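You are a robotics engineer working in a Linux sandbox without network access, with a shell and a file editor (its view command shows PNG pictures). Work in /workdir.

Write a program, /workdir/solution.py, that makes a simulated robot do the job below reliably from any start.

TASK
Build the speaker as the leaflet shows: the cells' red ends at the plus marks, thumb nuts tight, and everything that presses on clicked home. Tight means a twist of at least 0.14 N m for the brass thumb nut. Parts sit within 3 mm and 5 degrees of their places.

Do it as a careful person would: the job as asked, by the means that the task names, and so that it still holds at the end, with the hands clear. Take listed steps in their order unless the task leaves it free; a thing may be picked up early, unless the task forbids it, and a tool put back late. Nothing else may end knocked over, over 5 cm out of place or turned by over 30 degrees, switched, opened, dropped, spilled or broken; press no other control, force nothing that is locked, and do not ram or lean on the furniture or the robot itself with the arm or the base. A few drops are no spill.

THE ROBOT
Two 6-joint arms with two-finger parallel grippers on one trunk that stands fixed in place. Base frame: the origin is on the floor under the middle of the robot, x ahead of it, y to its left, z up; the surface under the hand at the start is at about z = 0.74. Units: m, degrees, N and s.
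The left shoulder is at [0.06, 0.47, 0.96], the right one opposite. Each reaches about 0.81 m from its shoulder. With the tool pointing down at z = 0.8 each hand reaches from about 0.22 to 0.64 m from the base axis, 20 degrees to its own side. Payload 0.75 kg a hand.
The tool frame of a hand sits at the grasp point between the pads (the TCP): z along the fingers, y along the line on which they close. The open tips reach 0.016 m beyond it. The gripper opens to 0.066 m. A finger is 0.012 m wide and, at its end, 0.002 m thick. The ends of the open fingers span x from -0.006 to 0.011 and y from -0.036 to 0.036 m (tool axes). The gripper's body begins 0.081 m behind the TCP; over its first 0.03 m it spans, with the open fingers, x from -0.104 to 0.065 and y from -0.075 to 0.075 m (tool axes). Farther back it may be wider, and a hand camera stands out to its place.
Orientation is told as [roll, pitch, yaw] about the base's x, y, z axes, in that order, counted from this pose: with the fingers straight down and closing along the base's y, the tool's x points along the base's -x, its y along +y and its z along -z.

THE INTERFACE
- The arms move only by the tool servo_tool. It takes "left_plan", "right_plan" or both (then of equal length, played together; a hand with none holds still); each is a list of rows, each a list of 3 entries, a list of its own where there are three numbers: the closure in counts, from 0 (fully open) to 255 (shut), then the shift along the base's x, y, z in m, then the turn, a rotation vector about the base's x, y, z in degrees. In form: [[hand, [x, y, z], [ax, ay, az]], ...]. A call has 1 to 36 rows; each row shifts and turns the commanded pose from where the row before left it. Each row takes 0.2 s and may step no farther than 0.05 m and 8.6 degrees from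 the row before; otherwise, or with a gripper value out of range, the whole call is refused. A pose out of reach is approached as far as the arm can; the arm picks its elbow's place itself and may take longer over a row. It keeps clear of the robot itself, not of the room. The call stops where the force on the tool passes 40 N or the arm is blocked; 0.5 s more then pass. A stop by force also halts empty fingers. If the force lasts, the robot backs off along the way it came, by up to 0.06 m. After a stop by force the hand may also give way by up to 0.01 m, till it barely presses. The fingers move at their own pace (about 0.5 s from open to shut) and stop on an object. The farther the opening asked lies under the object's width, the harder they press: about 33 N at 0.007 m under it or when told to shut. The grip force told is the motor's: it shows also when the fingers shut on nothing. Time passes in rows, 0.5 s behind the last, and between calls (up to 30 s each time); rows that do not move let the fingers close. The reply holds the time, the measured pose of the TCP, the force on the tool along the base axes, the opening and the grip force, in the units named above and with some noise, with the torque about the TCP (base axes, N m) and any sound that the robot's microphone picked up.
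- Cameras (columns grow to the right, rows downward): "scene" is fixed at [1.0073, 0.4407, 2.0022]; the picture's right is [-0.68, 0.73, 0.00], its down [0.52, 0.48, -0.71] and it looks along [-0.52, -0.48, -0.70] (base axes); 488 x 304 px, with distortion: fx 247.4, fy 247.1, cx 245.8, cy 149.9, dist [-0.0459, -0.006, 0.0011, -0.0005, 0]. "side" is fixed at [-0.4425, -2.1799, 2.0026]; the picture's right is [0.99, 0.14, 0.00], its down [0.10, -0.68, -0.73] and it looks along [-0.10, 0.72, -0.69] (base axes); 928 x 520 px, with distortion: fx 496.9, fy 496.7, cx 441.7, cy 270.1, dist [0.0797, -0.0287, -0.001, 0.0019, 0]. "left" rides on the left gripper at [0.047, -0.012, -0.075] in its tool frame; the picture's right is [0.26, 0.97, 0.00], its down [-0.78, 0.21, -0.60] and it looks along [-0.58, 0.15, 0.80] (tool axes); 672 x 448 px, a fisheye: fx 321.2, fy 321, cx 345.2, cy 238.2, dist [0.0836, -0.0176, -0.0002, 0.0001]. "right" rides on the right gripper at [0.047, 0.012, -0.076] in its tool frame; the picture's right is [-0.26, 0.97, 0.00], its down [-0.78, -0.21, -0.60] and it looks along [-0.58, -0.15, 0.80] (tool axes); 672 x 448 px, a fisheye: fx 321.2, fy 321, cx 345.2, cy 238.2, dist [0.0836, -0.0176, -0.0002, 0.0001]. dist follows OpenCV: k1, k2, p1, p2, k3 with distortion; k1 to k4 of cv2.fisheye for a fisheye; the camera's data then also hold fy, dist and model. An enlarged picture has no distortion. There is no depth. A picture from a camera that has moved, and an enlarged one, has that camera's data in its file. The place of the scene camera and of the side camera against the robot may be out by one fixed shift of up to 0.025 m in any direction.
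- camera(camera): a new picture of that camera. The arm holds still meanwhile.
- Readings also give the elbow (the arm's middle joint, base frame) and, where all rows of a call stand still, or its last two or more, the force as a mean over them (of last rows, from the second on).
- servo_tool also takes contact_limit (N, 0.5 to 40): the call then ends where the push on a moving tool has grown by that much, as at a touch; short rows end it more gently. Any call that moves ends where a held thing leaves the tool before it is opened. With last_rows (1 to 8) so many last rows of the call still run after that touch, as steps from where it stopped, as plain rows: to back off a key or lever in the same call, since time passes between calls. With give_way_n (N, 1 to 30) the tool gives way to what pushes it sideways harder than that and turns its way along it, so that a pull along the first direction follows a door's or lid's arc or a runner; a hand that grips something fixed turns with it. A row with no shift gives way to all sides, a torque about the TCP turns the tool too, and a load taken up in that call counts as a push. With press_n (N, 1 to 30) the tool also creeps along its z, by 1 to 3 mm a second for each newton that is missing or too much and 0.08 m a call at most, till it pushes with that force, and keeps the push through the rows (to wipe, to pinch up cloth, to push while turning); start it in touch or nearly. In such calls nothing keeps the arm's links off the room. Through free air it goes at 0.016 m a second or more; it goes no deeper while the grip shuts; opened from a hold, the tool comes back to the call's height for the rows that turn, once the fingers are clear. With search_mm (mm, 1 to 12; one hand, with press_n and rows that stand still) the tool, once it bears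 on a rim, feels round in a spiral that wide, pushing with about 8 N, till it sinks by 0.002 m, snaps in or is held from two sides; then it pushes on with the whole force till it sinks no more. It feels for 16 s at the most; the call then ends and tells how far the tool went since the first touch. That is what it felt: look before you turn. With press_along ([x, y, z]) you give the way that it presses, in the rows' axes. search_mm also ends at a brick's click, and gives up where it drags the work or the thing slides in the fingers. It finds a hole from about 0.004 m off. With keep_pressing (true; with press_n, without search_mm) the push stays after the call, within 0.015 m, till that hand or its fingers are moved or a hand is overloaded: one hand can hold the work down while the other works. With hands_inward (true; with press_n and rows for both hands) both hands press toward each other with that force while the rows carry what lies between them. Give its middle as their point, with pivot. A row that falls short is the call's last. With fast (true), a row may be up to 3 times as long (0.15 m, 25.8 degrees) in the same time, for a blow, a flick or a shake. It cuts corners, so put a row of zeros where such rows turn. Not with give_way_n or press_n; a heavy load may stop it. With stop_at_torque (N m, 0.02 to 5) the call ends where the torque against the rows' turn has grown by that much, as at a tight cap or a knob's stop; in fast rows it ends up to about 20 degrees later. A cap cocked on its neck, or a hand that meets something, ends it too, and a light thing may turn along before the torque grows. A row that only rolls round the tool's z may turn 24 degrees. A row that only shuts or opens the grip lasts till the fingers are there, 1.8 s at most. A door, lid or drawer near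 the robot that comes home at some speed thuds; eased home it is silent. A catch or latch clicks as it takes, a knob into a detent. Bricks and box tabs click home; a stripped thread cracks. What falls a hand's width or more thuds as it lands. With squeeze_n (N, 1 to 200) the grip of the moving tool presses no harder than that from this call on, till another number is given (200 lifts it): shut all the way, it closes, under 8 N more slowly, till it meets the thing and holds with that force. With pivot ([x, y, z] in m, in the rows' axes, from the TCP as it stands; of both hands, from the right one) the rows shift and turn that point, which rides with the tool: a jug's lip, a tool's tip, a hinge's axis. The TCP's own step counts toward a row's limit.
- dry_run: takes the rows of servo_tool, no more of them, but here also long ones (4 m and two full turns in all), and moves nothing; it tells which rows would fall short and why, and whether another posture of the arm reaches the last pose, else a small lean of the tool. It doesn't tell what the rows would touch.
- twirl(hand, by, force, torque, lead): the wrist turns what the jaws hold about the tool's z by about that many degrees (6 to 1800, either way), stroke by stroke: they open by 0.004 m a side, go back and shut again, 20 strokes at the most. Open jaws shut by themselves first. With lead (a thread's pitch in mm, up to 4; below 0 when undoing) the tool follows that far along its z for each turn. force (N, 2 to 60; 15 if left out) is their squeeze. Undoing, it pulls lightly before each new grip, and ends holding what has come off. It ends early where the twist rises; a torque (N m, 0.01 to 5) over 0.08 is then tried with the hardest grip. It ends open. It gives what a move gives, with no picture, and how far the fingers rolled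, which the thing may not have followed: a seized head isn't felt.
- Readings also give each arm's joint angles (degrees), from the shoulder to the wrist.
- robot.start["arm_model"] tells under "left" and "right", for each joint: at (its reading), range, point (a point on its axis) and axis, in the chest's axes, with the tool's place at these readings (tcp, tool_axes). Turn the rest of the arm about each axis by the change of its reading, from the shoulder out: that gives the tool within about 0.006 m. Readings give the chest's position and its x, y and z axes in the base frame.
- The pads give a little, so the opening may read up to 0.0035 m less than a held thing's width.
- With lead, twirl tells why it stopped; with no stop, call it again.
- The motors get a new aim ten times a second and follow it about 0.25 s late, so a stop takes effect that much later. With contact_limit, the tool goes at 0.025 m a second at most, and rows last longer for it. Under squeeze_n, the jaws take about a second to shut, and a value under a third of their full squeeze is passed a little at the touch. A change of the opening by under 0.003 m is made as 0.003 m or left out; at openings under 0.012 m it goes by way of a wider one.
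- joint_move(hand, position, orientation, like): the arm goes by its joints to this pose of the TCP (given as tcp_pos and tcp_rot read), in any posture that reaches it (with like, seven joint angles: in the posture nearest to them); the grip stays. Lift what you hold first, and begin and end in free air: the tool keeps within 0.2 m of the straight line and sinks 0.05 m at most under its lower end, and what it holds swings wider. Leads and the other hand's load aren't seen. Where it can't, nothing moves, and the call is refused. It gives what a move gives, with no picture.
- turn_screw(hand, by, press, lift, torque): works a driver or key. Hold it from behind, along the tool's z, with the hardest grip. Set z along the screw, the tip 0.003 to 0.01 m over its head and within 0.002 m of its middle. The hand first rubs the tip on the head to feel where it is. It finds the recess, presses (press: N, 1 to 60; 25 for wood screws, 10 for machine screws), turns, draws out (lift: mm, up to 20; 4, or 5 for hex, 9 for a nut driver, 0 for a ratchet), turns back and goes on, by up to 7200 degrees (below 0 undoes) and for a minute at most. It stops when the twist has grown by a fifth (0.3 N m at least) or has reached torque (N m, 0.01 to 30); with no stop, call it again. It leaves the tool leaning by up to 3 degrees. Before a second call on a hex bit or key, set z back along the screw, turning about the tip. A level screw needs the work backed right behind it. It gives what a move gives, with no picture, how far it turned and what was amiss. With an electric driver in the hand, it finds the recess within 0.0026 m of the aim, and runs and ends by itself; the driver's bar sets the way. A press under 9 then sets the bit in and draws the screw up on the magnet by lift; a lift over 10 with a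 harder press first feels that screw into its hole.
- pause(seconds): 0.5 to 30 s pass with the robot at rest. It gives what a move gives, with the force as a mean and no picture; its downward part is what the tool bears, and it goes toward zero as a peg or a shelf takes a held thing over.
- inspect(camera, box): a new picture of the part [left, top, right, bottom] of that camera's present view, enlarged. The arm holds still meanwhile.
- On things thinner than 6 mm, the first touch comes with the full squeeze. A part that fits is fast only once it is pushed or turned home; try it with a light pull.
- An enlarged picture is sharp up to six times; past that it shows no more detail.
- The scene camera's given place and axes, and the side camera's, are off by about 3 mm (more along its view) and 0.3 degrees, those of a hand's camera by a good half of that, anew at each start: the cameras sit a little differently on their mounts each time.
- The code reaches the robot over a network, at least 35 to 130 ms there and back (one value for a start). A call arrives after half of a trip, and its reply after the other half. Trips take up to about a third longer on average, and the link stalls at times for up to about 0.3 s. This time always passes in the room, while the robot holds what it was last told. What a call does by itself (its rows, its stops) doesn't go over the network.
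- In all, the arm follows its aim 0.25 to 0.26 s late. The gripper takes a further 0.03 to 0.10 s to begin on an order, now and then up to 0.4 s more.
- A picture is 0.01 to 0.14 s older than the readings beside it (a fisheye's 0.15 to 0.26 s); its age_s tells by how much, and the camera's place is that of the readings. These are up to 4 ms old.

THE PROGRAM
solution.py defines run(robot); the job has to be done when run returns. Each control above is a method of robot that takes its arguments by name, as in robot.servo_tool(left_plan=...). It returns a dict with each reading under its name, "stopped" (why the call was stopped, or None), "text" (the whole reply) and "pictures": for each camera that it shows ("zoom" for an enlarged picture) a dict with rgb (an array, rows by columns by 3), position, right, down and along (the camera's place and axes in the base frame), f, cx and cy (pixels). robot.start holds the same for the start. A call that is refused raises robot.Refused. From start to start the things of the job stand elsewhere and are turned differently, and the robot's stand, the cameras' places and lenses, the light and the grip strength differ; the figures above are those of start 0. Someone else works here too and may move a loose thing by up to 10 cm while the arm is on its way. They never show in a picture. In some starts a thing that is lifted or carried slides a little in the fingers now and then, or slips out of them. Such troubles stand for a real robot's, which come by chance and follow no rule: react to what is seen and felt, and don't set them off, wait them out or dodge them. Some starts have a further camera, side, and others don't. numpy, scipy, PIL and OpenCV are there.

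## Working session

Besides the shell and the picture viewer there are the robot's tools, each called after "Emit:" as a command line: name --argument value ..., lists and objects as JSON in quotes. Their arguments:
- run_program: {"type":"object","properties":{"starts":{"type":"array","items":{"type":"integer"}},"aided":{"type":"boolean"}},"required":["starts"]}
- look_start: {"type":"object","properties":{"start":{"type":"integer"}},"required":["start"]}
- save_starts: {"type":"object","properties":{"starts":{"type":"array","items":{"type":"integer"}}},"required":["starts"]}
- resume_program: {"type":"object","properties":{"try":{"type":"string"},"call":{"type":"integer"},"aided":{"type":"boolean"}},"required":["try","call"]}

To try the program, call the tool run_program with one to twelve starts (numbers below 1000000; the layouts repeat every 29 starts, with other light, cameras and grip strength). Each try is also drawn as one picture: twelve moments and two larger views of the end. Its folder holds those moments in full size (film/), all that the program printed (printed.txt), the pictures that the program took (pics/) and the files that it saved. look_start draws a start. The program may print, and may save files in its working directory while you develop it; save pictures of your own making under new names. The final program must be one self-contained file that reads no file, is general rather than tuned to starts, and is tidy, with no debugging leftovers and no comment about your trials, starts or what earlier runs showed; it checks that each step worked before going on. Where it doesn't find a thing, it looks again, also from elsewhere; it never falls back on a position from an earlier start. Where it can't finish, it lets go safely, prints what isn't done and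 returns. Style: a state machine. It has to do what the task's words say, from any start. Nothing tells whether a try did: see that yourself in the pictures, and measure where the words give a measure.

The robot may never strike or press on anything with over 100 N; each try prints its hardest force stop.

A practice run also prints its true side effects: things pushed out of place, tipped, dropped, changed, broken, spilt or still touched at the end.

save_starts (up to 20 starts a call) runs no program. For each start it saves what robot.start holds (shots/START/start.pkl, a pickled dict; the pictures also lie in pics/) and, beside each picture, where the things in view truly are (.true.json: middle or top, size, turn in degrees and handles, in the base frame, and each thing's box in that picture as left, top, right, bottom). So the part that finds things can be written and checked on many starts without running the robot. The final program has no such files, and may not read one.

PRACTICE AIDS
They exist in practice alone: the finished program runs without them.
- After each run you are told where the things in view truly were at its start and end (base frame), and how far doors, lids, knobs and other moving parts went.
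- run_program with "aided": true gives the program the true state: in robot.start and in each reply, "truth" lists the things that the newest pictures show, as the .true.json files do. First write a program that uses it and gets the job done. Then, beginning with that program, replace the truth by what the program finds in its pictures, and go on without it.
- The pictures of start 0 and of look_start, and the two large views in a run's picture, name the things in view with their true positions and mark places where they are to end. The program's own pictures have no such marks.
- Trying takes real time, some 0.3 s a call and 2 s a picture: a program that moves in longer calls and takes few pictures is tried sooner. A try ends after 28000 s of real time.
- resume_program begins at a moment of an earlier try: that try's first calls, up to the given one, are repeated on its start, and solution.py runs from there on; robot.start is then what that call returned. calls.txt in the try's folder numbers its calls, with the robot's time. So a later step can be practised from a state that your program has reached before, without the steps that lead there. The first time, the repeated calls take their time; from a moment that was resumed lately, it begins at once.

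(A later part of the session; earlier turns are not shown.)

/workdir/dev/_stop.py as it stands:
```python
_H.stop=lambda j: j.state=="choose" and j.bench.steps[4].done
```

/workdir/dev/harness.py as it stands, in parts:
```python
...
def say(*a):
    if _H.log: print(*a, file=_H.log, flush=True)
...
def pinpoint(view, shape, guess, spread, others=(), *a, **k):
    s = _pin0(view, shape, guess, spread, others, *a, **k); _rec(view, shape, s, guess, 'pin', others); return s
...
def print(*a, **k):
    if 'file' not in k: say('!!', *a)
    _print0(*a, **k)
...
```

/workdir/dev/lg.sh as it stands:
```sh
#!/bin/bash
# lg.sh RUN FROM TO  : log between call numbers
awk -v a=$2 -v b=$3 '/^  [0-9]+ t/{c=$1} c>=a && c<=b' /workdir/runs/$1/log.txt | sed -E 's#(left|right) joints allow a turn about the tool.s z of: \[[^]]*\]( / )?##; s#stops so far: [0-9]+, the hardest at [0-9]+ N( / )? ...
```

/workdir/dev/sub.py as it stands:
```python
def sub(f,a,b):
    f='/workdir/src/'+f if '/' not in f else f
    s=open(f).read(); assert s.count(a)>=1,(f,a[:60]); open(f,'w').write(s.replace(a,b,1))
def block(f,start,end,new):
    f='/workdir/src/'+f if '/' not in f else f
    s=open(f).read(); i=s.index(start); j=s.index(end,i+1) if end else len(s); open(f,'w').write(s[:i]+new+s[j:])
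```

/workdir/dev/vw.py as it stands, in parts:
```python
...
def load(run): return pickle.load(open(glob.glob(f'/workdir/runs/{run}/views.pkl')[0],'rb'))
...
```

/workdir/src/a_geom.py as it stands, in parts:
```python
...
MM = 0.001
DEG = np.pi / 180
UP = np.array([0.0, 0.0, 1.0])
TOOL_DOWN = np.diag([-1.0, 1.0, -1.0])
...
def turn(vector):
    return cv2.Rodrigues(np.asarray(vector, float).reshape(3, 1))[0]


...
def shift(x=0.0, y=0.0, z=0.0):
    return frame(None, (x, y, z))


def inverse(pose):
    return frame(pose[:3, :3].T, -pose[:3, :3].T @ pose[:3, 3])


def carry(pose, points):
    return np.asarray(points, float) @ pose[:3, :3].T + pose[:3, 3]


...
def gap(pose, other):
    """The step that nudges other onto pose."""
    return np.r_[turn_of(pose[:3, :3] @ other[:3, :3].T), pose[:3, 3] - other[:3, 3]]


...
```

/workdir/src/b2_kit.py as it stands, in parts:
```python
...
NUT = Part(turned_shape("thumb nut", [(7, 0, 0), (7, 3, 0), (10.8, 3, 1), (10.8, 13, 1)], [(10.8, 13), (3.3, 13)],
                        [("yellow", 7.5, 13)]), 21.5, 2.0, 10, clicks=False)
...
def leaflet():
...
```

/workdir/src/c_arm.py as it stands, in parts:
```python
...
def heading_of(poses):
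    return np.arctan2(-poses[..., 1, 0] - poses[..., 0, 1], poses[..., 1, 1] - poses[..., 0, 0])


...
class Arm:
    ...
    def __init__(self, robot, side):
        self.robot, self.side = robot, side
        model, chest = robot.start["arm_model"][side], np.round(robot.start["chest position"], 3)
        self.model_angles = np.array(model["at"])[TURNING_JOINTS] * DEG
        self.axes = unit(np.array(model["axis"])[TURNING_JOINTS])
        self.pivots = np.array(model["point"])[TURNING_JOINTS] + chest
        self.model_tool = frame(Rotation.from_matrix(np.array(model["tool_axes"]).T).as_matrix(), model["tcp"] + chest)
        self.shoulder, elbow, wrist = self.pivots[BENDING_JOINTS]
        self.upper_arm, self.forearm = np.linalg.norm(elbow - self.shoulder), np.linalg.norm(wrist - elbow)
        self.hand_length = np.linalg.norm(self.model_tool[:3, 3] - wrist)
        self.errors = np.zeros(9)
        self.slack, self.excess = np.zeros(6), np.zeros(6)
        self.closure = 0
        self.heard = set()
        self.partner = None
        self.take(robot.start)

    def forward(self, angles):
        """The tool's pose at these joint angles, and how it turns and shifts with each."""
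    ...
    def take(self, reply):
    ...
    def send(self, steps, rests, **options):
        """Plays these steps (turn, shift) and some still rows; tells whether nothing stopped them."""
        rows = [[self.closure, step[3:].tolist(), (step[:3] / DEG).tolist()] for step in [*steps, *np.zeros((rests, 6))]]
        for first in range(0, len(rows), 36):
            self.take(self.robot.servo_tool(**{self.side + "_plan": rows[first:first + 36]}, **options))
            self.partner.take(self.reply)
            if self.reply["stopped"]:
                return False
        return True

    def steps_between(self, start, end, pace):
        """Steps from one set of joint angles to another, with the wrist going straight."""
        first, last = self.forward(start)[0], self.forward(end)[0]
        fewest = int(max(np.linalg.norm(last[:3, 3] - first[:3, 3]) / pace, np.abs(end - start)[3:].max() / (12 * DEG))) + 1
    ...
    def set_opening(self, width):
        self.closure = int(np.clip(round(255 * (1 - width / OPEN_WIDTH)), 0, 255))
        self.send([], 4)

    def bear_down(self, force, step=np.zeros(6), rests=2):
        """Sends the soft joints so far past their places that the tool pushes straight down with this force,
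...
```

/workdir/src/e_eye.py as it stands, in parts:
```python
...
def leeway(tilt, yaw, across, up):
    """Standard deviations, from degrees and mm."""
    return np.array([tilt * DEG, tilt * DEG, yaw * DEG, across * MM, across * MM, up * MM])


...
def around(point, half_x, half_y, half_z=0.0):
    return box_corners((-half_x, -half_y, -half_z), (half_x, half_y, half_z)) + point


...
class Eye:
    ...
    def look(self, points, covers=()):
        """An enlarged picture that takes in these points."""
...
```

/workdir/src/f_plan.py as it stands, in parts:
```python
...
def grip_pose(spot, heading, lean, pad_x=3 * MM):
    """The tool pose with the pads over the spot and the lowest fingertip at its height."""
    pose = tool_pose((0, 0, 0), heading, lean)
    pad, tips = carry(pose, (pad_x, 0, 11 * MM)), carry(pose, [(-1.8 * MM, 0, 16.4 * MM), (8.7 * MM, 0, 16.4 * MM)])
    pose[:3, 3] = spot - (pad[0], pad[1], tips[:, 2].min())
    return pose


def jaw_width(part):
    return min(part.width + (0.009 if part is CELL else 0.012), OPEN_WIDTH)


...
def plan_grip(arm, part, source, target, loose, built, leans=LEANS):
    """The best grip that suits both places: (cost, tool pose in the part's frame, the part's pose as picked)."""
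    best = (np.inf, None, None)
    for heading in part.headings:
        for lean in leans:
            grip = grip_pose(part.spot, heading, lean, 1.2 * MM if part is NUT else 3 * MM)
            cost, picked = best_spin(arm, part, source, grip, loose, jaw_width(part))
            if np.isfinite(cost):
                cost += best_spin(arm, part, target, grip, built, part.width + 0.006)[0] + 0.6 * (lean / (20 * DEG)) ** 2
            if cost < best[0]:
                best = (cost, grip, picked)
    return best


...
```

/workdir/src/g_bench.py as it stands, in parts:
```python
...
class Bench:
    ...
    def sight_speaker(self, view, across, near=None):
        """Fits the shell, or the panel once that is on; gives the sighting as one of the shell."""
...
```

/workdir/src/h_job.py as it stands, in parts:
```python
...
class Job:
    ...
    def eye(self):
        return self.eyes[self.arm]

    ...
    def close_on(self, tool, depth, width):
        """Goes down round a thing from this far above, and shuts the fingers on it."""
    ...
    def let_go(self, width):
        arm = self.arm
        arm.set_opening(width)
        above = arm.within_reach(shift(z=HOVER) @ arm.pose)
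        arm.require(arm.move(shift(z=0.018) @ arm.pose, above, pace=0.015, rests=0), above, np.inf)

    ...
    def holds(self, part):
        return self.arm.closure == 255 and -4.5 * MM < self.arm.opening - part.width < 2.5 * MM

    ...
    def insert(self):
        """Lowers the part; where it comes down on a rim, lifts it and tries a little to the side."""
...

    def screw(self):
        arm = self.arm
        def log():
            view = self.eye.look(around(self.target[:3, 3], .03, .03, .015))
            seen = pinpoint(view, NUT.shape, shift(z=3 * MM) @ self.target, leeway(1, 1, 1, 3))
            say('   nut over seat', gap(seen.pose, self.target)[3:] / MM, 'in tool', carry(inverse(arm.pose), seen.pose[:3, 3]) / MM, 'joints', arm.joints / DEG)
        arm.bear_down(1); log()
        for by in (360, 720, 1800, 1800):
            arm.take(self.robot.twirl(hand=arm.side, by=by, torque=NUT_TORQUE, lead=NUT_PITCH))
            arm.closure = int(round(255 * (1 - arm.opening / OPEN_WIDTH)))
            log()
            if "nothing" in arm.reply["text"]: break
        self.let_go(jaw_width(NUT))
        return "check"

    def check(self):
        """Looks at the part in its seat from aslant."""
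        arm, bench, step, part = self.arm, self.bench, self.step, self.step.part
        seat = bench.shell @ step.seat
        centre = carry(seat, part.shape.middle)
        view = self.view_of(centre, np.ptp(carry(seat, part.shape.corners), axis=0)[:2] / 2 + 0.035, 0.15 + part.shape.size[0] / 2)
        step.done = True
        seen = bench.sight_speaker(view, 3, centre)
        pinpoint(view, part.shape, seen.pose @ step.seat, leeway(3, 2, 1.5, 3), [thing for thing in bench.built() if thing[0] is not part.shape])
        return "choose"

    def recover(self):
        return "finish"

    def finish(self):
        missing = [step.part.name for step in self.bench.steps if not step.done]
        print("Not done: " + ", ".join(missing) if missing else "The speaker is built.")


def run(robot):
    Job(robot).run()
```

View /tmp/a.png

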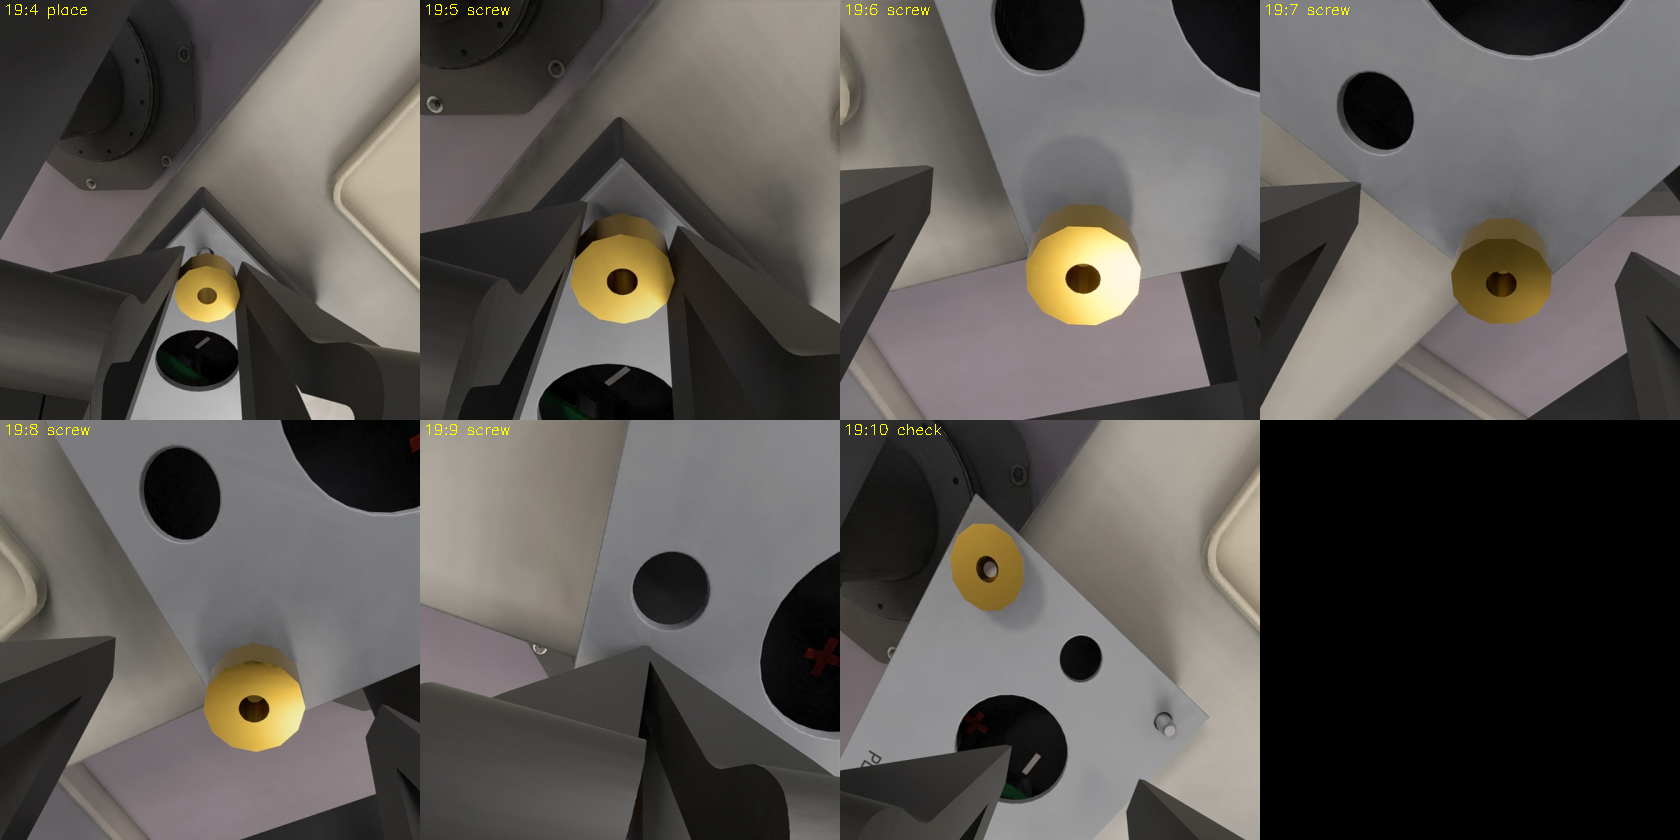

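```bash
cd /workdir
dev/lg.sh 026_start19 257 270 200; timeout 60 python3 - <<'E'
import pickle,glob,numpy as np
np.set_printoptions(precision=2,suppress=True,linewidth=200)
for k in range(0,29,3):
    try: s=pickle.load(open(f'/workdir/shots/{k}/start.pkl','rb'))
    except Exception as e: print(k,e); continue
    print(k,s['left_tcp_pos'],s['left_tcp_rot'],s['right_tcp_pos'],s['right_tcp_rot'])
print(s['arm_model']['left']['range'])
print(s['text'][:1500])
E
```

```text
 257 t348 l n8 d[30.5 215.5 -113.5] -> p[332.3 215. 874.] F[6.4 -7.4 -2.8] T[0.1 0.12 0.03] o33.7 g0 
 258 t349 l n6 d[-1.9 3.6 -78.2] -> p[331. 218.8 804.] F[0.7 -1.1 3.2] T[0.15 0.15 -0.01] o33.7 g0 
 view 2 left call 259 (335.7 213.4 807.3 | 0.1 -0.1 -75.8)
 pin thumb nut s0.99 a0.99 sh1.00 t1.00 (327.7 218.6 747.4 | -0.2 0.2 -40.0) d[-0.23 -0.14 -0. -0.59 0.38 3.9]
 260 t351 l n3 d[-10.2 4.3 -27.3] -> p[322.1 224.1 777.6] F[0.8 -0.8 4.1] T[0.15 0.16 -0.02] o33.7 g0 
 261 t352 l n2 d[4.8 -0.1 1.1] -> p[322.9 224.9 775.9] F[-2. 0.8 2.3] T[0.12 0.22 0.09] o33.7 g0 
 262 t353 l n2 d[-4.1 1.7 -9.2] -> p[322.8 224.8 769.7] F[1.9 0. 3.7] T[0.13 0.19 0.03] o33.7 g0 
 263 t354 l n2 d[1.6 -0.8 -7.] -> p[321.6 225.7 761.3] F[-4.1 2.8 6.] T[0.02 0.17 0.08] o33.6 g0 
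 264 t354 l n2 d[2.3 -1.5 1.6] -> p[322.6 224.6 761.2] F[-3. 2.7 4.1] T[-0.06 0.13 0.03] o33.7 g0 
 265 t356 l n4 d[0. 0. 0.] -> p[323.7 223.6 761.1] F[1.1 -1.2 5.4] T[0.13 0.22 0.05] o20.8 g33 
 266 t358 l n5 d[2.6 -2.4 53.4] -> p[323.7 224.7 805.4] F[1.1 0.4 -6.3] T[-0.19 -0.11 0.09] o20.8 g32 
STATE place call 266 step 4 thumb nut left t358 real78
 267 t359 l n6 d[-70.9 -114.6 58.5] -> p[256.8 109.1 872.] F[-3.5 7.2 -0.6] T[-0.13 -0.2 -0.01] o20.8 g33 
 268 t361 l n4 d[-1.7 2. -29.1] -> p[257.2 108.1 845.5] F[0.9 -0.6 3.] T[0.13 0.21 0.04] o20.8 g33 
 view 3 left call 269 (259.3 102.5 847.7 | 0.6 -0.8 -47.3)
 pin thumb nut s1.00 a1.00 sh0.79 t1.00 (260.3 101.2 831.6 | -0.9 1.5 -60.4) d[-1. -0.4 -0.01 2.08 -3.28 1.41]
 pin front panel s0.88 a0.88 sh0.61 t1.00 (291.7 -3.6 792.2 | -0.3 0.7 -90.8) d[-0.28 -0.17 0.06 0.98 0.3 2.87]
 pin stud s0.52 a0.52 sh1.00 t1.00 (252.5 114.4 794.6 | -0.3 0.7 -90.8) d[0. -0.02 0. 0.2 0.39 -0.01]
 270 t362 l n4 d[-7.2 13.6 -17.1] -> p[249.4 121.5 828.2] F[1.3 -0.4 3.6] T[0.24 0.05 -0.08] o20.8 g33 
 view 4 left call 271 (251.7 115.7 830.6 | 0.1 -0.1 6.1)
 pin thumb nut s0.98 a0.98 sh0.79 t1.00 (252.7 114.5 814.3 | -0.3 0.7 -61.0) d[0.07 0.07 -0. 0.08 -0.08 -0.27]
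 pin front panel s0.96 a0.96 sh0.31 t0.70 (291.5 -3.9 792.6 | -0.3 0.8 -90.8) d[-0.14 -0.05 -0.04 -0.19 -0.3 0.47]
STATE insert call 271 step 4 thumb nut left t362 real85
0 [0.4009, 0.5861, 0.9309] [-0.5, 1.5, 0.1] [0.323, -0.3618, 1.0336] [-0.1, 0.6, 0.1]
3 [0.3355, 0.1079, 0.9982] [0.7, 0.6, -0.2] [0.3941, -0.2245, 0.9939] [-0.5, 0.7, 0.2]
6 [0.3483, 0.0519, 1.0076] [0.8, 0.6, -0.3] [0.3185, -0.2704, 1.0702] [-0.4, 0.6, 0.2]
9 [0.2833, 0.0508, 1.0453] [0.9, 0.6, -0.3] [0.42, -0.3942, 0.9983] [0.0, 0.9, 0.1]
12 [0.3469, 0.0588, 0.9598] [0.8, 0.6, -0.3] [0.4371, -0.3305, 1.0063] [-0.2, 0.7, 0.1]
15 [0.3451, 0.0696, 0.9857] [0.7, 0.5, -0.1] [0.3725, -0.3014, 0.9984] [-0.3, 0.7, 0.1]
18 [0.3312, 0.1198, 1.0187] [0.6, 0.6, -0.1] [0.343, -0.2382, 1.0469] [-0.6, 0.7, 0.1]
21 [0.346, 0.0675, 1.0046] [0.9, 0.6, -0.3] [0.376, -0.3043, 1.0592] [-0.3, 0.7, 0.1]
24 [0.2863, 0.0321, 1.0489] [0.8, 0.4, -0.2] [0.361, -0.2082, 1.007] [-0.5, 0.7, 0.2]
27 [0.3515, 0.0232, 1.0044] [0.9, 0.5, -0.3] [0.3383, -0.3186, 1.0047] [-0.4, 0.7, 0.1]
[[-175.0, 175.0], [-104.0, 70.0], [0.0, 0.0], [2.0, 178.0], [-175.0, 175.0], [-105.0, 126.0], [-175.0, 175.0]]
time: 0.0
left_tcp_pos: [0.3515, 0.0232, 1.0044]
left_tcp_rot: [0.9, 0.5, -0.3]
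left_force: [-0.2, 1.2, -0.9]
left_torque: [0.02, 0.03, -0.01]
left_opening: 0.0659
left_grasp_force: 0.1
left_joint angles: [56.9, 41.3, 0.0, 37.6, 0.0, 102.2, 56.6]
left_elbow: [0.1929, 0.2669, 1.1461]
right_tcp_pos: [0.3383, -0.3186, 1.0047]
right_tcp_rot: [-0.4, 0.7, 0.1]
right_force: [-0.5, 0.3, 0.4]
right_torque: [0.01, -0.01, 0.01]
right_opening: 0.0659
right_grasp_force: 0.0
right_joint angles: [28.6, -6.4, 0.0, 108.0, 0.0, 79.2, 28.4]
right_elbow: [0.0831, -0.4578, 1.2649]
chest position: [0.0001, -0.0001, 0.9599]
chest axes: [[1.0, 0.0, 0.0], [0.0, 1.0, 0.0], [0.0, 0.0, 1.0]]
```

```bash
cd /workdir; python3 - <<'E'
import sys; sys.path.insert(0,'dev')
from sub import *
sub('f_plan.py',"grip = grip_pose(part.spot, heading, lean, 1.2 * MM if part is NUT else 3 * MM)","grip = grip_pose(part.spot, heading, lean)")
sub('c_arm.py','''        self.partner = None
''','''        self.partner = None
        self.roll_axis = -UP
''')
sub('c_arm.py','''            if self.reply["stopped"]:
                return False
        return True
''','''            if self.reply["stopped"]:
                self.roll_axis = self.forward(self.joints)[0][:3, 2]
                return False
        for step in steps:
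            self.roll_axis = turn(step[:3]) @ self.roll_axis
        return True
''')
s=open('src/c_arm.py').read()
s+='''
    def find_roll_axis(self):
        """Commands a whole pose anew, so that the axis of the commanded tool is known exactly."""
        pose = self.forward(self.joints + self.slack)[0]
        angles = Rotation.from_matrix(pose[:3, :3] @ TOOL_DOWN).as_euler("xyz", degrees=True)
        self.take(self.robot.joint_move(hand=self.side, position=pose[:3, 3].tolist(), orientation=angles.tolist(),
                                        like=list(self.reply[self.side + "_joint angles"])))
        self.roll_axis, self.slack = pose[:3, 2], np.zeros(6)

    def roll(self, angle, stride, **options):
        """Turns the last joint alone, clockwise from above; tells whether nothing stopped it."""
        count = int(np.ceil(abs(angle) / stride))
        return self.send([np.r_[self.roll_axis * angle / count, 0, 0, 0]] * count, 0, **options)
'''
open('src/c_arm.py','w').write(s)
block('h_job.py','    def screw(self):','    def check(self):','''    def screw(self):
        arm = self.arm
        def log():
            view = self.eye.look(around(self.target[:3, 3], .04, .04, .015))
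            seen = pinpoint(view, NUT.shape, shift(z=3 * MM) @ self.target, leeway(1, 1, 3, 3))
            sp = self.bench.sight_speaker(view, 3, self.target[:3, 3])
            say('   nut over seat', gap(seen.pose, sp.pose @ self.step.seat)[3:] / MM, 'in tool', carry(inverse(arm.pose), seen.pose[:3, 3]) / MM, 'joints', arm.joints / DEG)
            return seen
        arm.bear_down(0)
        self.let_go(jaw_width(NUT))
        say(arm.joints / DEG)
        arm.find_roll_axis()
        say(arm.joints / DEG, arm.roll_axis / DEG, arm.forward(arm.joints)[0][:3, 2] / DEG)
        arm.roll(-(150 * DEG - arm.joints[5]), 23 * DEG); say(arm.joints / DEG)
        arm.send([], 3)
        seen = log()
        tool = grip_pose(carry(seen.pose, NUT.spot), heading_of(arm.pose), 0, 0.7 * MM)
        self.close_on(tool, 0.015, NUT.width)
        for k in range(9):
            log()
            arm.bear_down(3, rests=0)
            free = arm.roll(300 * DEG, (23 if k < 4 else 10) * DEG, stop_at_torque=0.12); say(arm.joints / DEG)
            if not free:
                log()
                for j in range(16):
                    if arm.joints[5] < -168 * DEG: break
                    arm.roll(2 * DEG, 2 * DEG); arm.send([], 2); say(arm.joints / DEG)
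                    if abs(arm.reply['left_torque'][2]) > 0.5 or 'crack' in arm.heard: break
                log()
                break
            arm.bear_down(0, rests=0)
            arm.set_opening(jaw_width(NUT))
            arm.roll(-300 * DEG, 23 * DEG); say(arm.joints / DEG)
            arm.set_opening(0)
            if not self.holds(NUT): break
        arm.bear_down(0)
        self.let_go(jaw_width(NUT))
        return "check"

''')
E
python3 dev/resume.py 026_start19 289 screw; cat > dev/_patch.py <<'E'

def patch_job(job):
    for s,n in zip(job.bench.steps,leaflet()): s.seat=n.seat
    for a in job.arms.values():
        if not hasattr(a,'roll_axis'): a.roll_axis=a.forward(a.joints)[0][:3,2]
E
./build.sh 900 dev/harness.py dev/_stop.py dev/_res.py dev/_patch.py
```

```text
1869 solution.py
```

Emit:
resume_program --try "026_start19" --call 289

```text
start 19: the program ran to its end; ended at 547 s after 107 calls; force stops 0; side effects: none; picture: runs/027_start19/film.png
truly, at the start (base frame, m): speaker shell middle [0.473, -0.011, 0.77], turned -86.0 degrees; amplifier board middle [0.305, 0.396, 0.77], turned -48.0 degrees; speaker front panel middle [0.499, 0.328, 0.76], turned -84.0 degrees; speaker driver middle [0.542, -0.258, 0.763], turned -89.0 degrees; speaker driver middle [0.543, -0.378, 0.763], turned -89.0 degrees; lithium cell middle [0.429, 0.251, 0.753], turned -84.0 degrees; lithium cell middle [0.381, 0.246, 0.753], turned -84.0 degrees; brass thumb nut middle [0.309, 0.336, 0.75], turned 96.0 degrees; brass thumb nut middle [0.315, 0.278, 0.75], turned 96.0 degrees; brass thumb nut middle [0.321, 0.221, 0.75], turned 96.0 degrees; round grille middle [0.457, -0.259, 0.752], turned 91.0 degrees; tweeter middle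 [0.399, -0.224, 0.755], turned 97.0 degrees; round grille middle [0.458, -0.379, 0.752], turned 91.0 degrees; tweeter middle [0.391, -0.39, 0.755], turned 91.0 degrees; volume knob middle [0.391, -0.32, 0.753], turned 91.0 degrees; green button cap middle [0.338, -0.376, 0.751], turned 91.0 degrees
truly, at the end (base frame, m): speaker shell middle [0.282, 0.008, 0.77], turned -91.0 degrees; amplifier board middle [0.282, 0.008, 0.784], turned -91.0 degrees; speaker front panel middle [0.282, 0.008, 0.788], turned -91.0 degrees; speaker driver middle [0.542, -0.258, 0.763], turned -89.0 degrees; speaker driver middle [0.543, -0.378, 0.763], turned -89.0 degrees; brass thumb nut middle [0.317, 0.28, 0.75], turned 97.0 degrees; brass thumb nut middle [0.242, 0.125, 0.796], turned 66.0 degrees; round grille middle [0.457, -0.259, 0.752], turned 91.0 degrees; tweeter middle [0.399, -0.224, 0.755], turned 97.0 degrees; round grille middle [0.458, -0.379, 0.752], turned 91.0 degrees; tweeter middle [0.391, -0.39, 0.755], turned 91.0 degrees; volume knob middle [0.391, -0.32, 0.753], turned 91.0 degrees; green button cap middle [0.338, -0.376, 0.751], turned 91.0 degrees; white button cap middle [0.345, -0.242, 0.751], turned 166.0 degrees; orange button cap middle [0.338, -0.321, 0.751], turned 91.0 degrees; cream parts tray middle [0.443, -0.319, 0.746], turned -89.0 degrees
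Not done: thumb nut, thumb nut, thumb nut, driver, driver, grille, grille, tweeter, tweeter, volume knob, green cap, white cap, orange cap
calls 396 pics 12 sim 547 real 360
```

```bash
cd /workdir; dev/lg.sh 027_start19 289 420 250 | grep -v "^ pin\|^ view"
```

```text
 290 t382 l n4 d[1.5 -4.3 8.5] -> p[248.1 120.8 814.6] F[0.6 -1.1 2.2] T[0.09 0.11 -0.05] o20.8 g33 
 291 t383 l n4 d[0. 0. 0.] -> p[248.1 120.9 814.6] F[-1. -0.1 -0.9] T[-0.05 -0.04 -0.05] o33.8 g0 
 292 t384 l n4 d[1.5 -2.7 50.9] -> p[248.7 121.1 857.4] F[1.1 -0.7 -6.1] T[-0.16 -0.07 0.04] o33.8 g0 
[61.59 19.26 104.47 0.02 58.58 3.22]
 293 t385 joint l n0 d {'position': [0.2491755574359735, 0.11881322845261955, 0.8630697018203959], 'orientation': [0.03041660725907703, 1.4980320385382724, -58.43391786430934], 'like': [61.6, 19.2, 0.0, 104.5, 0.0, 58.6, 3.2]}-> p[248.5 121.2 857.3] 
[61.61 19.26 104.49 0.01 58.58 3.28] [-0.76 1.29 -57.28] [-1.1 2.01 -57.25]
 294 t387 l n7 d[0. 0. 0.] -> p[247.5 121.4 857.1] F[-0.4 0.8 -1.1] T[-0.17 -0.08 0.03] o33.8 g0 
[61.6 19.24 104.58 0.29 58.57 149.32]
 295 t388 l n3 d[0. 0. 0.] -> p[247.9 121.6 857.1] F[0. -0.7 -0.3] T[-0.05 0.04 0.07] o33.8 g0 
 nut over seat [-0.73 -0.92 6.23] in tool [1.55 -1.18 59.39] joints [61.56 19.31 104.52 0.2 58.39 149.59]
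 297 t390 l n4 d[0.3 2.3 -31.7] -> p[247.7 121.6 829.6] F[-0.1 -1.1 2.8] T[0.14 0.16 0.06] o33.8 g0 
 298 t391 l n2 d[2.2 -3.8 1.2] -> p[248.7 121.3 827.8] F[-4.3 6.9 0.9] T[-0.09 -0.15 -0.06] o33.8 g0 
 299 t392 l n2 d[0.3 -1.6 8.1] -> p[249.4 121.5 827.7] F[2. -3.2 -4.9] T[-0.09 0.08 0.09] o33.8 g0 
 300 t393 l n2 d[-0.4 -1.8 1.3] -> p[249.5 121. 828.2] F[2. -2.4 -4.8] T[0.04 -0.02 -0.06] o33.8 g0 
 301 t394 l n2 d[-2.2 3.7 -16.] -> p[249.5 118.9 824.2] F[0.3 -0.8 3.4] T[0.2 0.09 -0.01] o33.8 g0 
 302 t395 l n2 d[1.2 1.5 -5.7] -> p[248.9 120. 818.1] F[-0.4 0.4 3.7] T[0.17 0.12 0.04] o33.8 g0 
 303 t396 l n2 d[-0.6 1.1 -3.1] -> p[248.4 121.4 814.8] F[0.1 1.7 2.4] T[-0.06 -0.03 0.02] o33.8 g0 
 304 t397 l n2 d[1.3 -3.3 2.7] -> p[248.6 121. 814.7] F[-2. 2.5 1.] T[0.06 -0.02 -0.05] o33.8 g0 
 305 t398 l n4 d[0. 0. 0.] -> p[248.7 121. 814.7] F[-2.9 4.1 2.3] T[-0.03 -0.07 -0.03] o20.5 g33 
 nut over seat [-0.83 -0.93 6.12] in tool [1.02 0.28 16.69] joints [61.47 24.21 106.38 0.26 51.56 149.39]
 307 t399 l n2 d[-2.7 3.4 -4.8] -> p[248.7 121. 814.7] F[-0.2 0.3 6.8] T[-0.21 -0.14 0.03] o20.5 g33 
 308 t404 l n14 d[0. 0. 0.] {'stop_at_torque': 0.12}-> p[247.4 121.2 813.6] F[-0.9 1. 5.3] T[-0.21 -0.12 0.04] o20.4 g33 
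[61.71 24.26 106.52 0.08 51.71 -150.1]
 309 t405 l n2 d[1.6 -3.5 7.5] -> p[247.4 121.2 813.6] F[0.1 -1.1 -3.1] T[0.2 0.07 0.03] o20.4 g33 
 310 t406 l n4 d[0. 0. 0.] -> p[247.5 121.1 813.8] F[1.2 -0.2 -1.4] T[0.07 0.09 0.04] o33.4 g0 
 311 t410 l n14 d[0. 0. 0.] -> p[247.5 121.4 814.1] F[-0.1 0.4 -0.8] T[0.22 0.03 -0.1] o33.4 g0 
[61.57 24.22 106.46 0.39 51.88 148.7]
 312 t411 l n4 d[0. 0. 0.] -> p[247.7 121.1 814.1] F[3.3 -3.8 -0.1] T[0.21 0.19 0.] o20.8 g33 
 nut over seat [-1.09 -0.94 5.53] in tool [0.33 0.25 17.01] joints [61.48 24.34 106.39 0.47 51.58 149.19]
 314 t412 l n2 d[-2.2 4.1 -7.2] -> p[247.8 121.1 814.] F[-2.6 3.1 6.3] T[-0.19 -0.16 0.02] o20.8 g33 
 315 t416 l n14 d[0. 0. 0.] {'stop_at_torque': 0.12}-> p[246.9 121.5 813.4] F[-0.7 -0.3 3.4] T[-0.2 -0.23 0.] o20.8 g34 
[61.66 24.21 106.66 0.32 51.61 -150.4]
 316 t418 l n2 d[1.6 -3.5 7.7] -> p[246.6 122. 813.5] F[0.2 1.2 -1.] T[-0.23 -0.09 -0.01] o20.8 g33 
 317 t419 l n4 d[0. 0. 0.] -> p[246.8 122. 813.7] F[0.1 -0.4 -2.8] T[-0.14 0. 0.06] o33.8 g0 
 318 t422 l n14 d[0. 0. 0.] -> p[247. 121.9 813.9] F[1.9 -3.6 -1.7] T[0.08 0.12 0.03] o33.8 g0 
[61.61 24.19 106.56 0.37 51.89 148.88]
 319 t424 l n4 d[0. 0. 0.] -> p[247. 121.9 813.9] F[1.9 -4.2 0.] T[0.16 0.2 0.03] o19.4 g33 
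 nut over seat [-1. -1.07 4.8] in tool [-0.21 0.11 17.5] joints [61.55 24.29 106.52 0.41 51.63 149.02]
 321 t425 l n2 d[-2.5 4.6 -7.1] -> p[247.1 121.9 813.9] F[0.7 0.5 3.6] T[-0.21 -0.21 0.06] o19.4 g33 
 322 t429 l n14 d[0. 0. 0.] {'stop_at_torque': 0.12}-> p[246.9 122.3 813.4] F[2. -2.6 1.9] T[-0.02 -0.07 0.09] o19.3 g33 
[61.58 24.2 106.67 0.39 51.79 -150.57]
 323 t430 l n2 d[1.5 -3.4 7.7] -> p[246.7 122.6 813.4] F[0.6 -3.5 0.] T[-0.28 -0.16 -0.01] o19.3 g32 
 324 t431 l n4 d[0. 0. 0.] -> p[246.8 122.8 813.5] F[3.5 -6.6 -2.7] T[0.13 0.11 0.09] o33.4 g0 
 325 t434 l n14 d[0. 0. 0.] -> p[245.8 123.2 813.7] F[1.6 -3.1 -3.6] T[0.07 -0.05 -0.06] o33.4 g0 
[61.57 24.14 106.73 0.63 52.1 147.93]
 326 t436 l n4 d[0. 0. 0.] -> p[245.9 123.2 813.8] F[0.3 -0.5 -0.4] T[-0.09 0.06 0.01] o20.6 g33 
 nut over seat [-0.39 -0.22 3.36] in tool [0.31 0.2 18.24] joints [61.47 24.2 106.66 0.64 51.97 148.22]
 328 t437 l n2 d[-2.3 4.3 -7.1] -> p[246. 123.3 813.8] F[1.3 -4.5 4.4] T[0.14 0.22 0.09] o20.6 g33 
 329 t440 l n14 d[0. 0. 0.] {'stop_at_torque': 0.12}-> p[245.2 124.4 812.8] F[0.2 1. 0.1] T[-0.17 -0.12 0.09] o20.5 g33 
[61.72 24.16 106.92 0.2 52.09 -151.39]
 330 t442 l n2 d[1.4 -3.6 7.4] -> p[245.1 124.7 812.8] F[2.7 -4.6 0.4] T[-0.03 0.13 0.04] o20.4 g33 
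 331 t444 l n4 d[0. 0. 0.] -> p[245.1 124.7 812.8] F[-0.1 -1.5 1.] T[0.14 0.07 -0.08] o33.4 g0 
 332 t447 l n14 d[0. 0. 0.] -> p[244.9 125.1 813.5] F[1.6 -1.6 -3.6] T[0.04 -0.03 0.] o33.4 g0 
[61.69 24.08 106.9 0.3 52.41 147.8]
 333 t448 l n4 d[0. 0. 0.] -> p[244.8 125. 813.7] F[-0.3 -0.3 -0.1] T[-0.17 0.08 0.03] o20.8 g33 
 nut over seat [-0.69 -0.23 2.46] in tool [0.6 0.18 18.73] joints [61.61 24.17 106.86 0.37 52.2 148.15]
 335 t450 l n2 d[-2.2 4.3 -7.] -> p[244.6 125. 813.7] F[1. -1.5 0.4] T[0.23 -0.03 0.] o20.8 g33 
 336 t459 l n31 d[0. 0. 0.] {'stop_at_torque': 0.12}-> p[244.1 126. 812.8] F[-0.3 -0.6 3.6] T[0.19 -0.06 -0.08] o20.6 g33 
[61.75 24.12 107.01 0.2 52.49 -151.48]
 337 t460 l n2 d[1.2 -3.6 7.7] -> p[244. 126. 812.8] F[0.3 -1.1 -0.5] T[-0.1 -0.12 -0.02] o20.6 g33 
 338 t462 l n4 d[0. 0. 0.] -> p[243.9 126.6 813.2] F[-0.8 0.6 -4.] T[-0.2 -0.07 0.05] o33.7 g0 
 339 t465 l n14 d[0. 0. 0.] -> p[243.8 125.1 814.1] F[1.6 -2.6 -2.6] T[0.17 0.15 0.03] o33.7 g0 
[61.74 24.06 106.79 0.5 52.78 147.27]
 340 t466 l n4 d[0. 0. 0.] -> p[244.3 124.9 814.2] F[0.8 -0.9 0.] T[-0.1 0.01 -0.04] o19.4 g33 
 nut over seat [-0.76 -0.36 1.94] in tool [-0.5 0.01 20.14] joints [61.64 24.13 106.72 0.45 52.55 147.59]
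 342 t468 l n2 d[-2.2 4. -7.] -> p[244.2 125. 814.2] F[1.6 -3.5 5.2] T[0.27 -0.18 -0.03] o19.4 g33 
 343 t480 l n31 d[0. 0. 0.] {'stop_at_torque': 0.12}-> p[244.3 125.9 813.1] F[-0.5 1.4 -0.5] T[-0.29 -0.22 0.02] o19.4 g33 
[61.69 24.07 107.02 0.32 52.46 -152.2]
 344 t481 l n2 d[1.3 -3.5 7.4] -> p[244. 126. 813.3] F[1.4 -1.8 -0.2] T[-0.15 0.13 0.11] o19.4 g33 
 345 t483 l n4 d[0. 0. 0.] -> p[243.4 125.9 813.9] F[1.4 -1.4 -4.6] T[-0.19 -0.06 0.09] o33.4 g0 
 346 t486 l n14 d[0. 0. 0.] -> p[243.6 125.9 814.4] F[0.6 -0.9 -3.8] T[-0.17 -0.18 -0.08] o33.4 g0 
[61.81 23.96 106.89 0.26 52.88 146.78]
 347 t488 l n4 d[0. 0. 0.] -> p[243.7 125.9 814.5] F[-0.4 0.4 0.1] T[-0.2 -0.03 0.05] o20.6 g33 
 nut over seat [-0.82 -0.23 1.16] in tool [-0.42 0.02 21.24] joints [61.73 24.04 106.84 0.35 52.73 146.83]
 349 t489 l n2 d[-2.4 4. -6.8] -> p[243.4 125.9 814.4] F[2.7 -5.5 3.3] T[0.21 -0.23 -0.02] o20.6 g33 
 350 t500 l n31 d[0. 0. 0.] {'stop_at_torque': 0.12}-> p[242.7 126.4 813.4] F[1.9 -2.2 1.3] T[0.06 0.08 0.1] o19.4 g33 
[61.79 23.99 107.1 0.49 52.7 -152.81]
 351 t501 l n2 d[1.3 -3.5 7.3] -> p[242.3 127.1 813.4] F[0. 0.1 0.4] T[-0.14 0.09 0.11] o19.4 g33 
 352 t502 l n4 d[0. 0. 0.] -> p[242.5 127.6 814.3] F[-0.5 2.1 -4.6] T[-0.19 -0.03 0.06] o33.4 g0 
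 353 t506 l n14 d[0. 0. 0.] -> p[242.7 126.6 814.7] F[0.5 -2.7 -3.2] T[-0.13 -0.17 -0.06] o33.4 g0 
[61.84 23.93 106.9 0.36 53.18 145.92]
 354 t507 l n4 d[0. 0. 0.] -> p[242.3 126.7 815.] F[0.7 0.5 -0.3] T[-0.06 0.1 0.01] o20.8 g32 
 nut over seat [-0.69 -0.31 0.49] in tool [-0.89 -0.09 22.16] joints [61.82 24.01 106.82 0.42 53.11 146.36]
 356 t509 l n2 d[-2.4 4.6 -6.9] -> p[242.2 126.6 815.] F[1.8 -5.3 6.] T[0.24 -0.13 0.01] o20.8 g33 
 357 t511 l n31 d[0. 0. 0.] {'stop_at_torque': 0.12}-> p[241.4 127.1 814.5] F[-0.1 0.3 0.3] T[-0.12 -0.06 -0.17] o20.9 g33 stopped in row 6 (left hand): the torque grew by the amount asked; the commanded pose is now the measured one
[61.97 23.93 106.97 0.38 53.38 94.3]
 nut over seat [-9.44 9.03 0.33] in tool [-1.42 -0.21 22.42] joints [61.91 23.99 106.89 0.48 53.4 94.24]
 359 t512 l n1 d[0. 0. 0.] -> p[241.4 127.1 814.5] F[-0.7 0.1 1.5] T[0. -0.06 0.13] o20.9 g33 
 360 t513 l n2 d[0. 0. 0.] -> p[241.4 127.1 814.5] F[-1.6 0.9 0.3] T[-0.01 -0.05 0.12] o20.9 g33 
[61.97 23.93 106.97 0.38 53.38 94.4]
 361 t514 l n1 d[0. 0. 0.] -> p[241.4 127.1 814.5] F[-0.4 0.8 0.] T[-0.02 -0.11 0.3] o20.9 g33 
 362 t515 l n2 d[0. 0. 0.] -> p[241.4 127.1 814.5] F[-0.8 1.1 1.] T[-0.13 -0.11 0.23] o20.9 g33 
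[61.97 23.93 106.97 0.38 53.38 93.2]
 363 t516 l n1 d[0. 0. 0.] -> p[241.4 127.1 814.5] F[-1.3 -0.2 0.5] T[-0.11 -0.07 0.32] o20.9 g33 
 364 t517 l n2 d[0. 0. 0.] -> p[241.4 127.1 814.5] F[-0.8 1.7 0.] T[-0.11 -0.05 0.25] o20.9 g33 
[61.96 23.93 106.97 0.4 53.38 91.38]
 365 t518 l n1 d[0. 0. 0.] -> p[241.4 127.1 814.5] F[0.6 -2.1 2.4] T[0.09 -0.05 0.21] o20.9 g33 
 366 t518 l n2 d[0. 0. 0.] -> p[241.4 127.1 814.5] F[-0.4 -0.1 0.8] T[-0.23 -0.12 0.27] o20.9 g33 
[61.84 23.93 106.96 0.7 53.38 89.12]
 367 t519 l n1 d[0. 0. 0.] -> p[241.4 127.2 814.5] F[-1. 0.8 0.8] T[-0.15 -0.13 0.3] o20.9 g33 
 368 t520 l n2 d[0. 0. 0.] -> p[241.3 127.2 814.5] F[-1. -0.2 0.9] T[-0.1 -0.02 0.29] o20.9 g33 
[61.84 23.92 106.98 0.72 53.4 87.11]
 369 t521 l n1 d[0. 0. 0.] -> p[241.3 127.2 814.5] F[-0.9 0.3 1.] T[-0.12 -0.06 0.33] o21.0 g34 
 370 t522 l n2 d[0. 0. 0.] -> p[241.3 127.2 814.5] F[-1. 0. 0.2] T[-0.04 0. 0.29] o20.9 g34 
[61.84 23.93 106.97 0.7 53.4 85.22]
 371 t523 l n1 d[0. 0. 0.] -> p[241.3 127.2 814.5] F[-0.9 0.9 1.5] T[-0.14 -0.08 0.28] o20.9 g33 
 372 t524 l n2 d[0. 0. 0.] -> p[241.3 127.3 814.5] F[-0.4 0.4 0.8] T[-0.03 0. 0.25] o20.9 g33 
[61.83 23.91 107. 0.71 53.39 82.91]
 373 t524 l n1 d[0. 0. 0.] -> p[241.3 127.3 814.5] F[-0.2 0.3 0.4] T[-0.2 -0.05 0.27] o20.9 g32 
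 374 t525 l n2 d[0. 0. 0.] -> p[241.3 127.3 814.5] F[-1.3 -0.3 0.4] T[-0.18 -0.06 0.23] o20.9 g33 
[61.85 23.91 106.99 0.66 53.4 80.78]
 375 t526 l n1 d[0. 0. 0.] -> p[240.7 127.4 814.6] F[-1.3 0.3 1.9] T[-0.29 -0.16 0.01] o20.4 g33 
 376 t527 l n2 d[0. 0. 0.] -> p[240.6 127.5 814.6] F[-0.3 -1.9 1.2] T[-0.06 -0.04 -0.05] o20.4 g33 
[61.92 23.89 107.02 0.69 53.51 77.4]
 377 t528 l n1 d[0. 0. 0.] -> p[240.3 127.5 814.7] F[-1.5 2.6 1.] T[-0.28 -0.18 -0.02] o20.2 g33 
 378 t529 l n2 d[0. 0. 0.] -> p[240.3 127.5 814.7] F[-1.9 1.9 0.4] T[-0.25 -0.16 -0.03] o20.2 g32 
[61.96 23.89 107. 0.68 53.59 75.57]
 379 t530 l n1 d[0. 0. 0.] -> p[240.1 127.4 814.6] F[-2.1 2.4 1.6] T[-0.27 -0.15 0.08] o19.9 g33 
 380 t530 l n2 d[0. 0. 0.] -> p[240.1 127.4 814.6] F[-2.7 3.3 1.4] T[-0.22 -0.11 0.04] o19.9 g33 
[61.99 23.91 106.99 0.7 53.6 73.73]
 381 t531 l n1 d[0. 0. 0.] -> p[239.8 127.4 814.6] F[-1.2 -0.4 4.] T[-0.25 -0.19 0.02] o19.7 g32 
 382 t532 l n2 d[0. 0. 0.] -> p[239.7 127.5 814.6] F[0.5 -0.2 2.3] T[-0.01 -0.08 -0.03] o19.7 g33 
[61.9 23.91 106.99 1.01 53.67 71.43]
 383 t533 l n1 d[0. 0. 0.] -> p[239.6 127.5 814.6] F[-3.7 5.5 0.2] T[-0.35 -0.15 0.1] o19.6 g33 
 384 t534 l n2 d[0. 0. 0.] -> p[239.6 127.5 814.6] F[-3.5 4.9 0.] T[-0.35 -0.13 0.13] o19.6 g34 
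[61.91 23.92 106.98 1.03 53.71 69.82]
 385 t535 l n1 d[0. 0. 0.] -> p[239.8 127.7 814.6] F[-3.7 6.3 -0.3] T[-0.31 -0.1 0.17] o19.4 g33 
 386 t536 l n2 d[0. 0. 0.] -> p[240.1 127.8 814.6] F[-3.6 5.1 0.3] T[-0.27 -0.1 0.12] o19.4 g33 
[61.82 23.93 106.96 1.03 53.74 67.83]
 387 t536 l n1 d[0. 0. 0.] -> p[240.1 127.8 814.6] F[-2.7 2.3 1.1] T[-0.35 -0.17 0.21] o19.4 g33 
 388 t537 l n2 d[0. 0. 0.] -> p[240.1 127.8 814.6] F[-2.1 1.8 -0.7] T[-0.32 -0.11 0.19] o19.4 g33 
[61.83 23.94 106.95 1.02 53.76 66.33]
 389 t538 l n1 d[0. 0. 0.] -> p[240.1 127.9 814.6] F[-1.8 4.1 0.3] T[-0.35 -0.09 0.27] o19.4 g33 
 390 t539 l n2 d[0. 0. 0.] -> p[240.1 127.9 814.6] F[-2. 3.7 1.] T[-0.37 -0.14 0.26] o19.4 g33 
[61.81 23.93 106.96 1.04 53.77 64.71]
 nut over seat [-6.56 7.87 0.63] in tool [-4.24 -0.33 22.21] joints [61.81 23.94 106.95 1.07 53.83 64.69]
 392 t540 l n4 d[1.3 -3.4 7.5] -> p[241.4 128.4 815.2] F[-0.8 1.5 -6.6] T[-0.11 -0.06 0.19] o19.4 g33 
 393 t542 l n4 d[0. 0. 0.] -> p[241.4 128.4 815.2] F[-0.2 -0.1 0.3] T[0.11 0.02 -0.03] o33.4 g0 
 394 t544 l n4 d[3.1 -2. 51.3] -> p[244.5 124. 865.4] F[0.9 -1.2 -7.] T[-0.11 -0.15 -0.02] o33.4 g0 
STATE check call 394 step 4 thumb nut left t544 real357
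 395 t547 l n12 d[33.3 -26.1 6.1] -> p[277.7 95.5 879.8] F[-4.2 6. 1.7] T[0. -0.04 -0.03] o33.4 g0 
STATE choose call 396 step 4 thumb nut left t547 real360
!! Not done: thumb nut, thumb nut, thumb nut, driver, driver, grille, grille, tweeter, tweeter, volume knob, green cap, white cap, orange cap
!! calls 396 pics 12 sim 547 real 360
```

```bash
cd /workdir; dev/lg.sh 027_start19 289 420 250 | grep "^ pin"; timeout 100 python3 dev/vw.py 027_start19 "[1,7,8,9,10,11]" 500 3
```

```text
 pin thumb nut s0.99 a0.99 sh1.00 t1.00 (251.3 113.0 800.1 | -0.2 0.8 -60.8) d[0.06 0.16 -0. -1.06 -1.17 2.36]
 pin front panel s0.81 a0.81 sh0.46 t1.00 (290.3 -4.1 791.4 | -0.4 0.6 -91.4) d[0.22 -0.14 -0.53 -1.22 -0.2 -1.24]
 pin thumb nut s0.94 a0.94 sh0.79 t1.00 (251.2 112.4 800.6 | -0.2 0.7 -60.8) d[0.09 0.08 -0. -1.24 -1.69 2.87]
 pin front panel s0.85 a0.85 sh0.41 t1.00 (289.9 -4.7 792.6 | -0.3 0.9 -91.5) d[-0.09 0.01 -0.7 -1.64 -0.83 -0.08]
 pin thumb nut s0.95 a0.95 sh0.82 t1.00 (250.4 113.2 799.4 | -0.1 0.7 -60.8) d[0.08 0.17 -0. -2.02 -0.9 1.65]
 pin front panel s0.82 a0.82 sh0.41 t1.00 (290.0 -3.7 791.5 | -0.2 0.7 -91.2) d[0.1 0.06 -0.4 -1.56 0.16 -1.14]
 pin thumb nut s1.00 a1.00 sh0.72 t1.00 (249.9 114.5 798.7 | -0.4 0.8 -60.8) d[0.05 -0.09 0. -2.55 0.39 0.99]
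 pin front panel s0.88 a0.88 sh0.41 t1.00 (288.9 -2.5 791.5 | -0.1 0.7 -91.5) d[0.09 0.18 -0.64 -2.66 1.42 -1.13]
 pin thumb nut s0.96 a0.96 sh0.79 t1.00 (248.7 115.7 798.2 | -0.1 0.8 -60.8) d[0.02 0.19 -0. -3.73 1.56 0.43]
 pin front panel s0.88 a0.88 sh0.40 t1.00 (288.7 -1.6 792.6 | -0.3 0.8 -90.7) d[0.03 0.06 0.14 -2.85 2.27 -0.04]
 pin thumb nut s0.96 a0.96 sh0.82 t1.00 (247.5 117.2 797.2 | -0.1 0.7 -60.8) d[0.07 0.2 -0. -4.92 3.11 -0.57]
 pin front panel s0.89 a0.89 sh0.41 t1.00 (287.6 -0.1 792.3 | -0.2 0.7 -90.8) d[0.1 0.13 0.07 -3.89 3.79 -0.32]
 pin thumb nut s0.98 a0.98 sh0.69 t1.00 (247.2 118.3 796.6 | -0.3 0.8 -60.8) d[0.03 0.03 -0. -5.25 4.22 -1.15]
 pin front panel s0.88 a0.88 sh0.42 t1.00 (286.7 0.9 792.4 | -0.3 0.8 -91.1) d[0.05 0.01 -0.25 -4.8 4.8 -0.2]
 pin thumb nut s0.98 a0.98 sh0.79 t1.00 (246.2 119.3 795.7 | -0.4 0.8 -60.8) d[-0.01 -0.04 0. -6.16 5.14 -2.05]
 pin front panel s0.85 a0.85 sh0.41 t1.00 (286.1 1.8 792.6 | -0.5 0.8 -91.0) d[-0.01 -0.15 -0.14 -5.43 5.66 -0.09]
 pin thumb nut s0.95 a0.95 sh0.81 t1.00 (245.1 120.4 795.1 | -0.3 0.9 -60.8) d[-0.1 -0.03 -0. -7.29 6.32 -2.6]
 pin front panel s0.88 a0.88 sh0.42 t1.00 (284.9 3.1 792.6 | -0.4 0.8 -90.9) d[0.02 -0.11 -0.09 -6.58 6.95 -0.07]
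 pin thumb nut s0.98 a0.98 sh0.79 t1.00 (244.9 121.0 794.8 | -0.3 0.8 -60.8) d[-0.01 0.06 -0. -7.52 6.9 -2.95]
 pin front panel s0.24 a0.24 sh0.31 t1.00 (292.8 -5.9 792.2 | -0.2 0.8 -91.2) d[0.06 0.06 -0.41 1.28 -2.01 -0.44]
 pin thumb nut s0.98 a0.98 sh0.75 t1.00 (246.0 121.4 795.1 | -0.3 1.0 -60.8) d[-0.15 0.04 -0. -6.45 7.24 -2.6]
 pin front panel s0.13 a0.15 sh0.26 t0.70 (291.3 -4.3 792.4 | -0.3 0.8 -91.1) d[-0.01 0.04 -0.26 -0.23 -0.42 -0.23]
 pin front panel s0.19 a0.19 sh0.85 t1.00 (291.0 -4.7 792.7 | -0.2 0.8 -90.5) d[-0.01 0.07 0.29 -0.52 -0.8 0.08]
 pin thumb nut s0.17 a0.22 sh1.00 t0.50 (249.0 115.8 794.6 | -1.9 3.5 -90.5) d[-2.65 -1.69 0.01 -2.09 3.05 -0.28]
```

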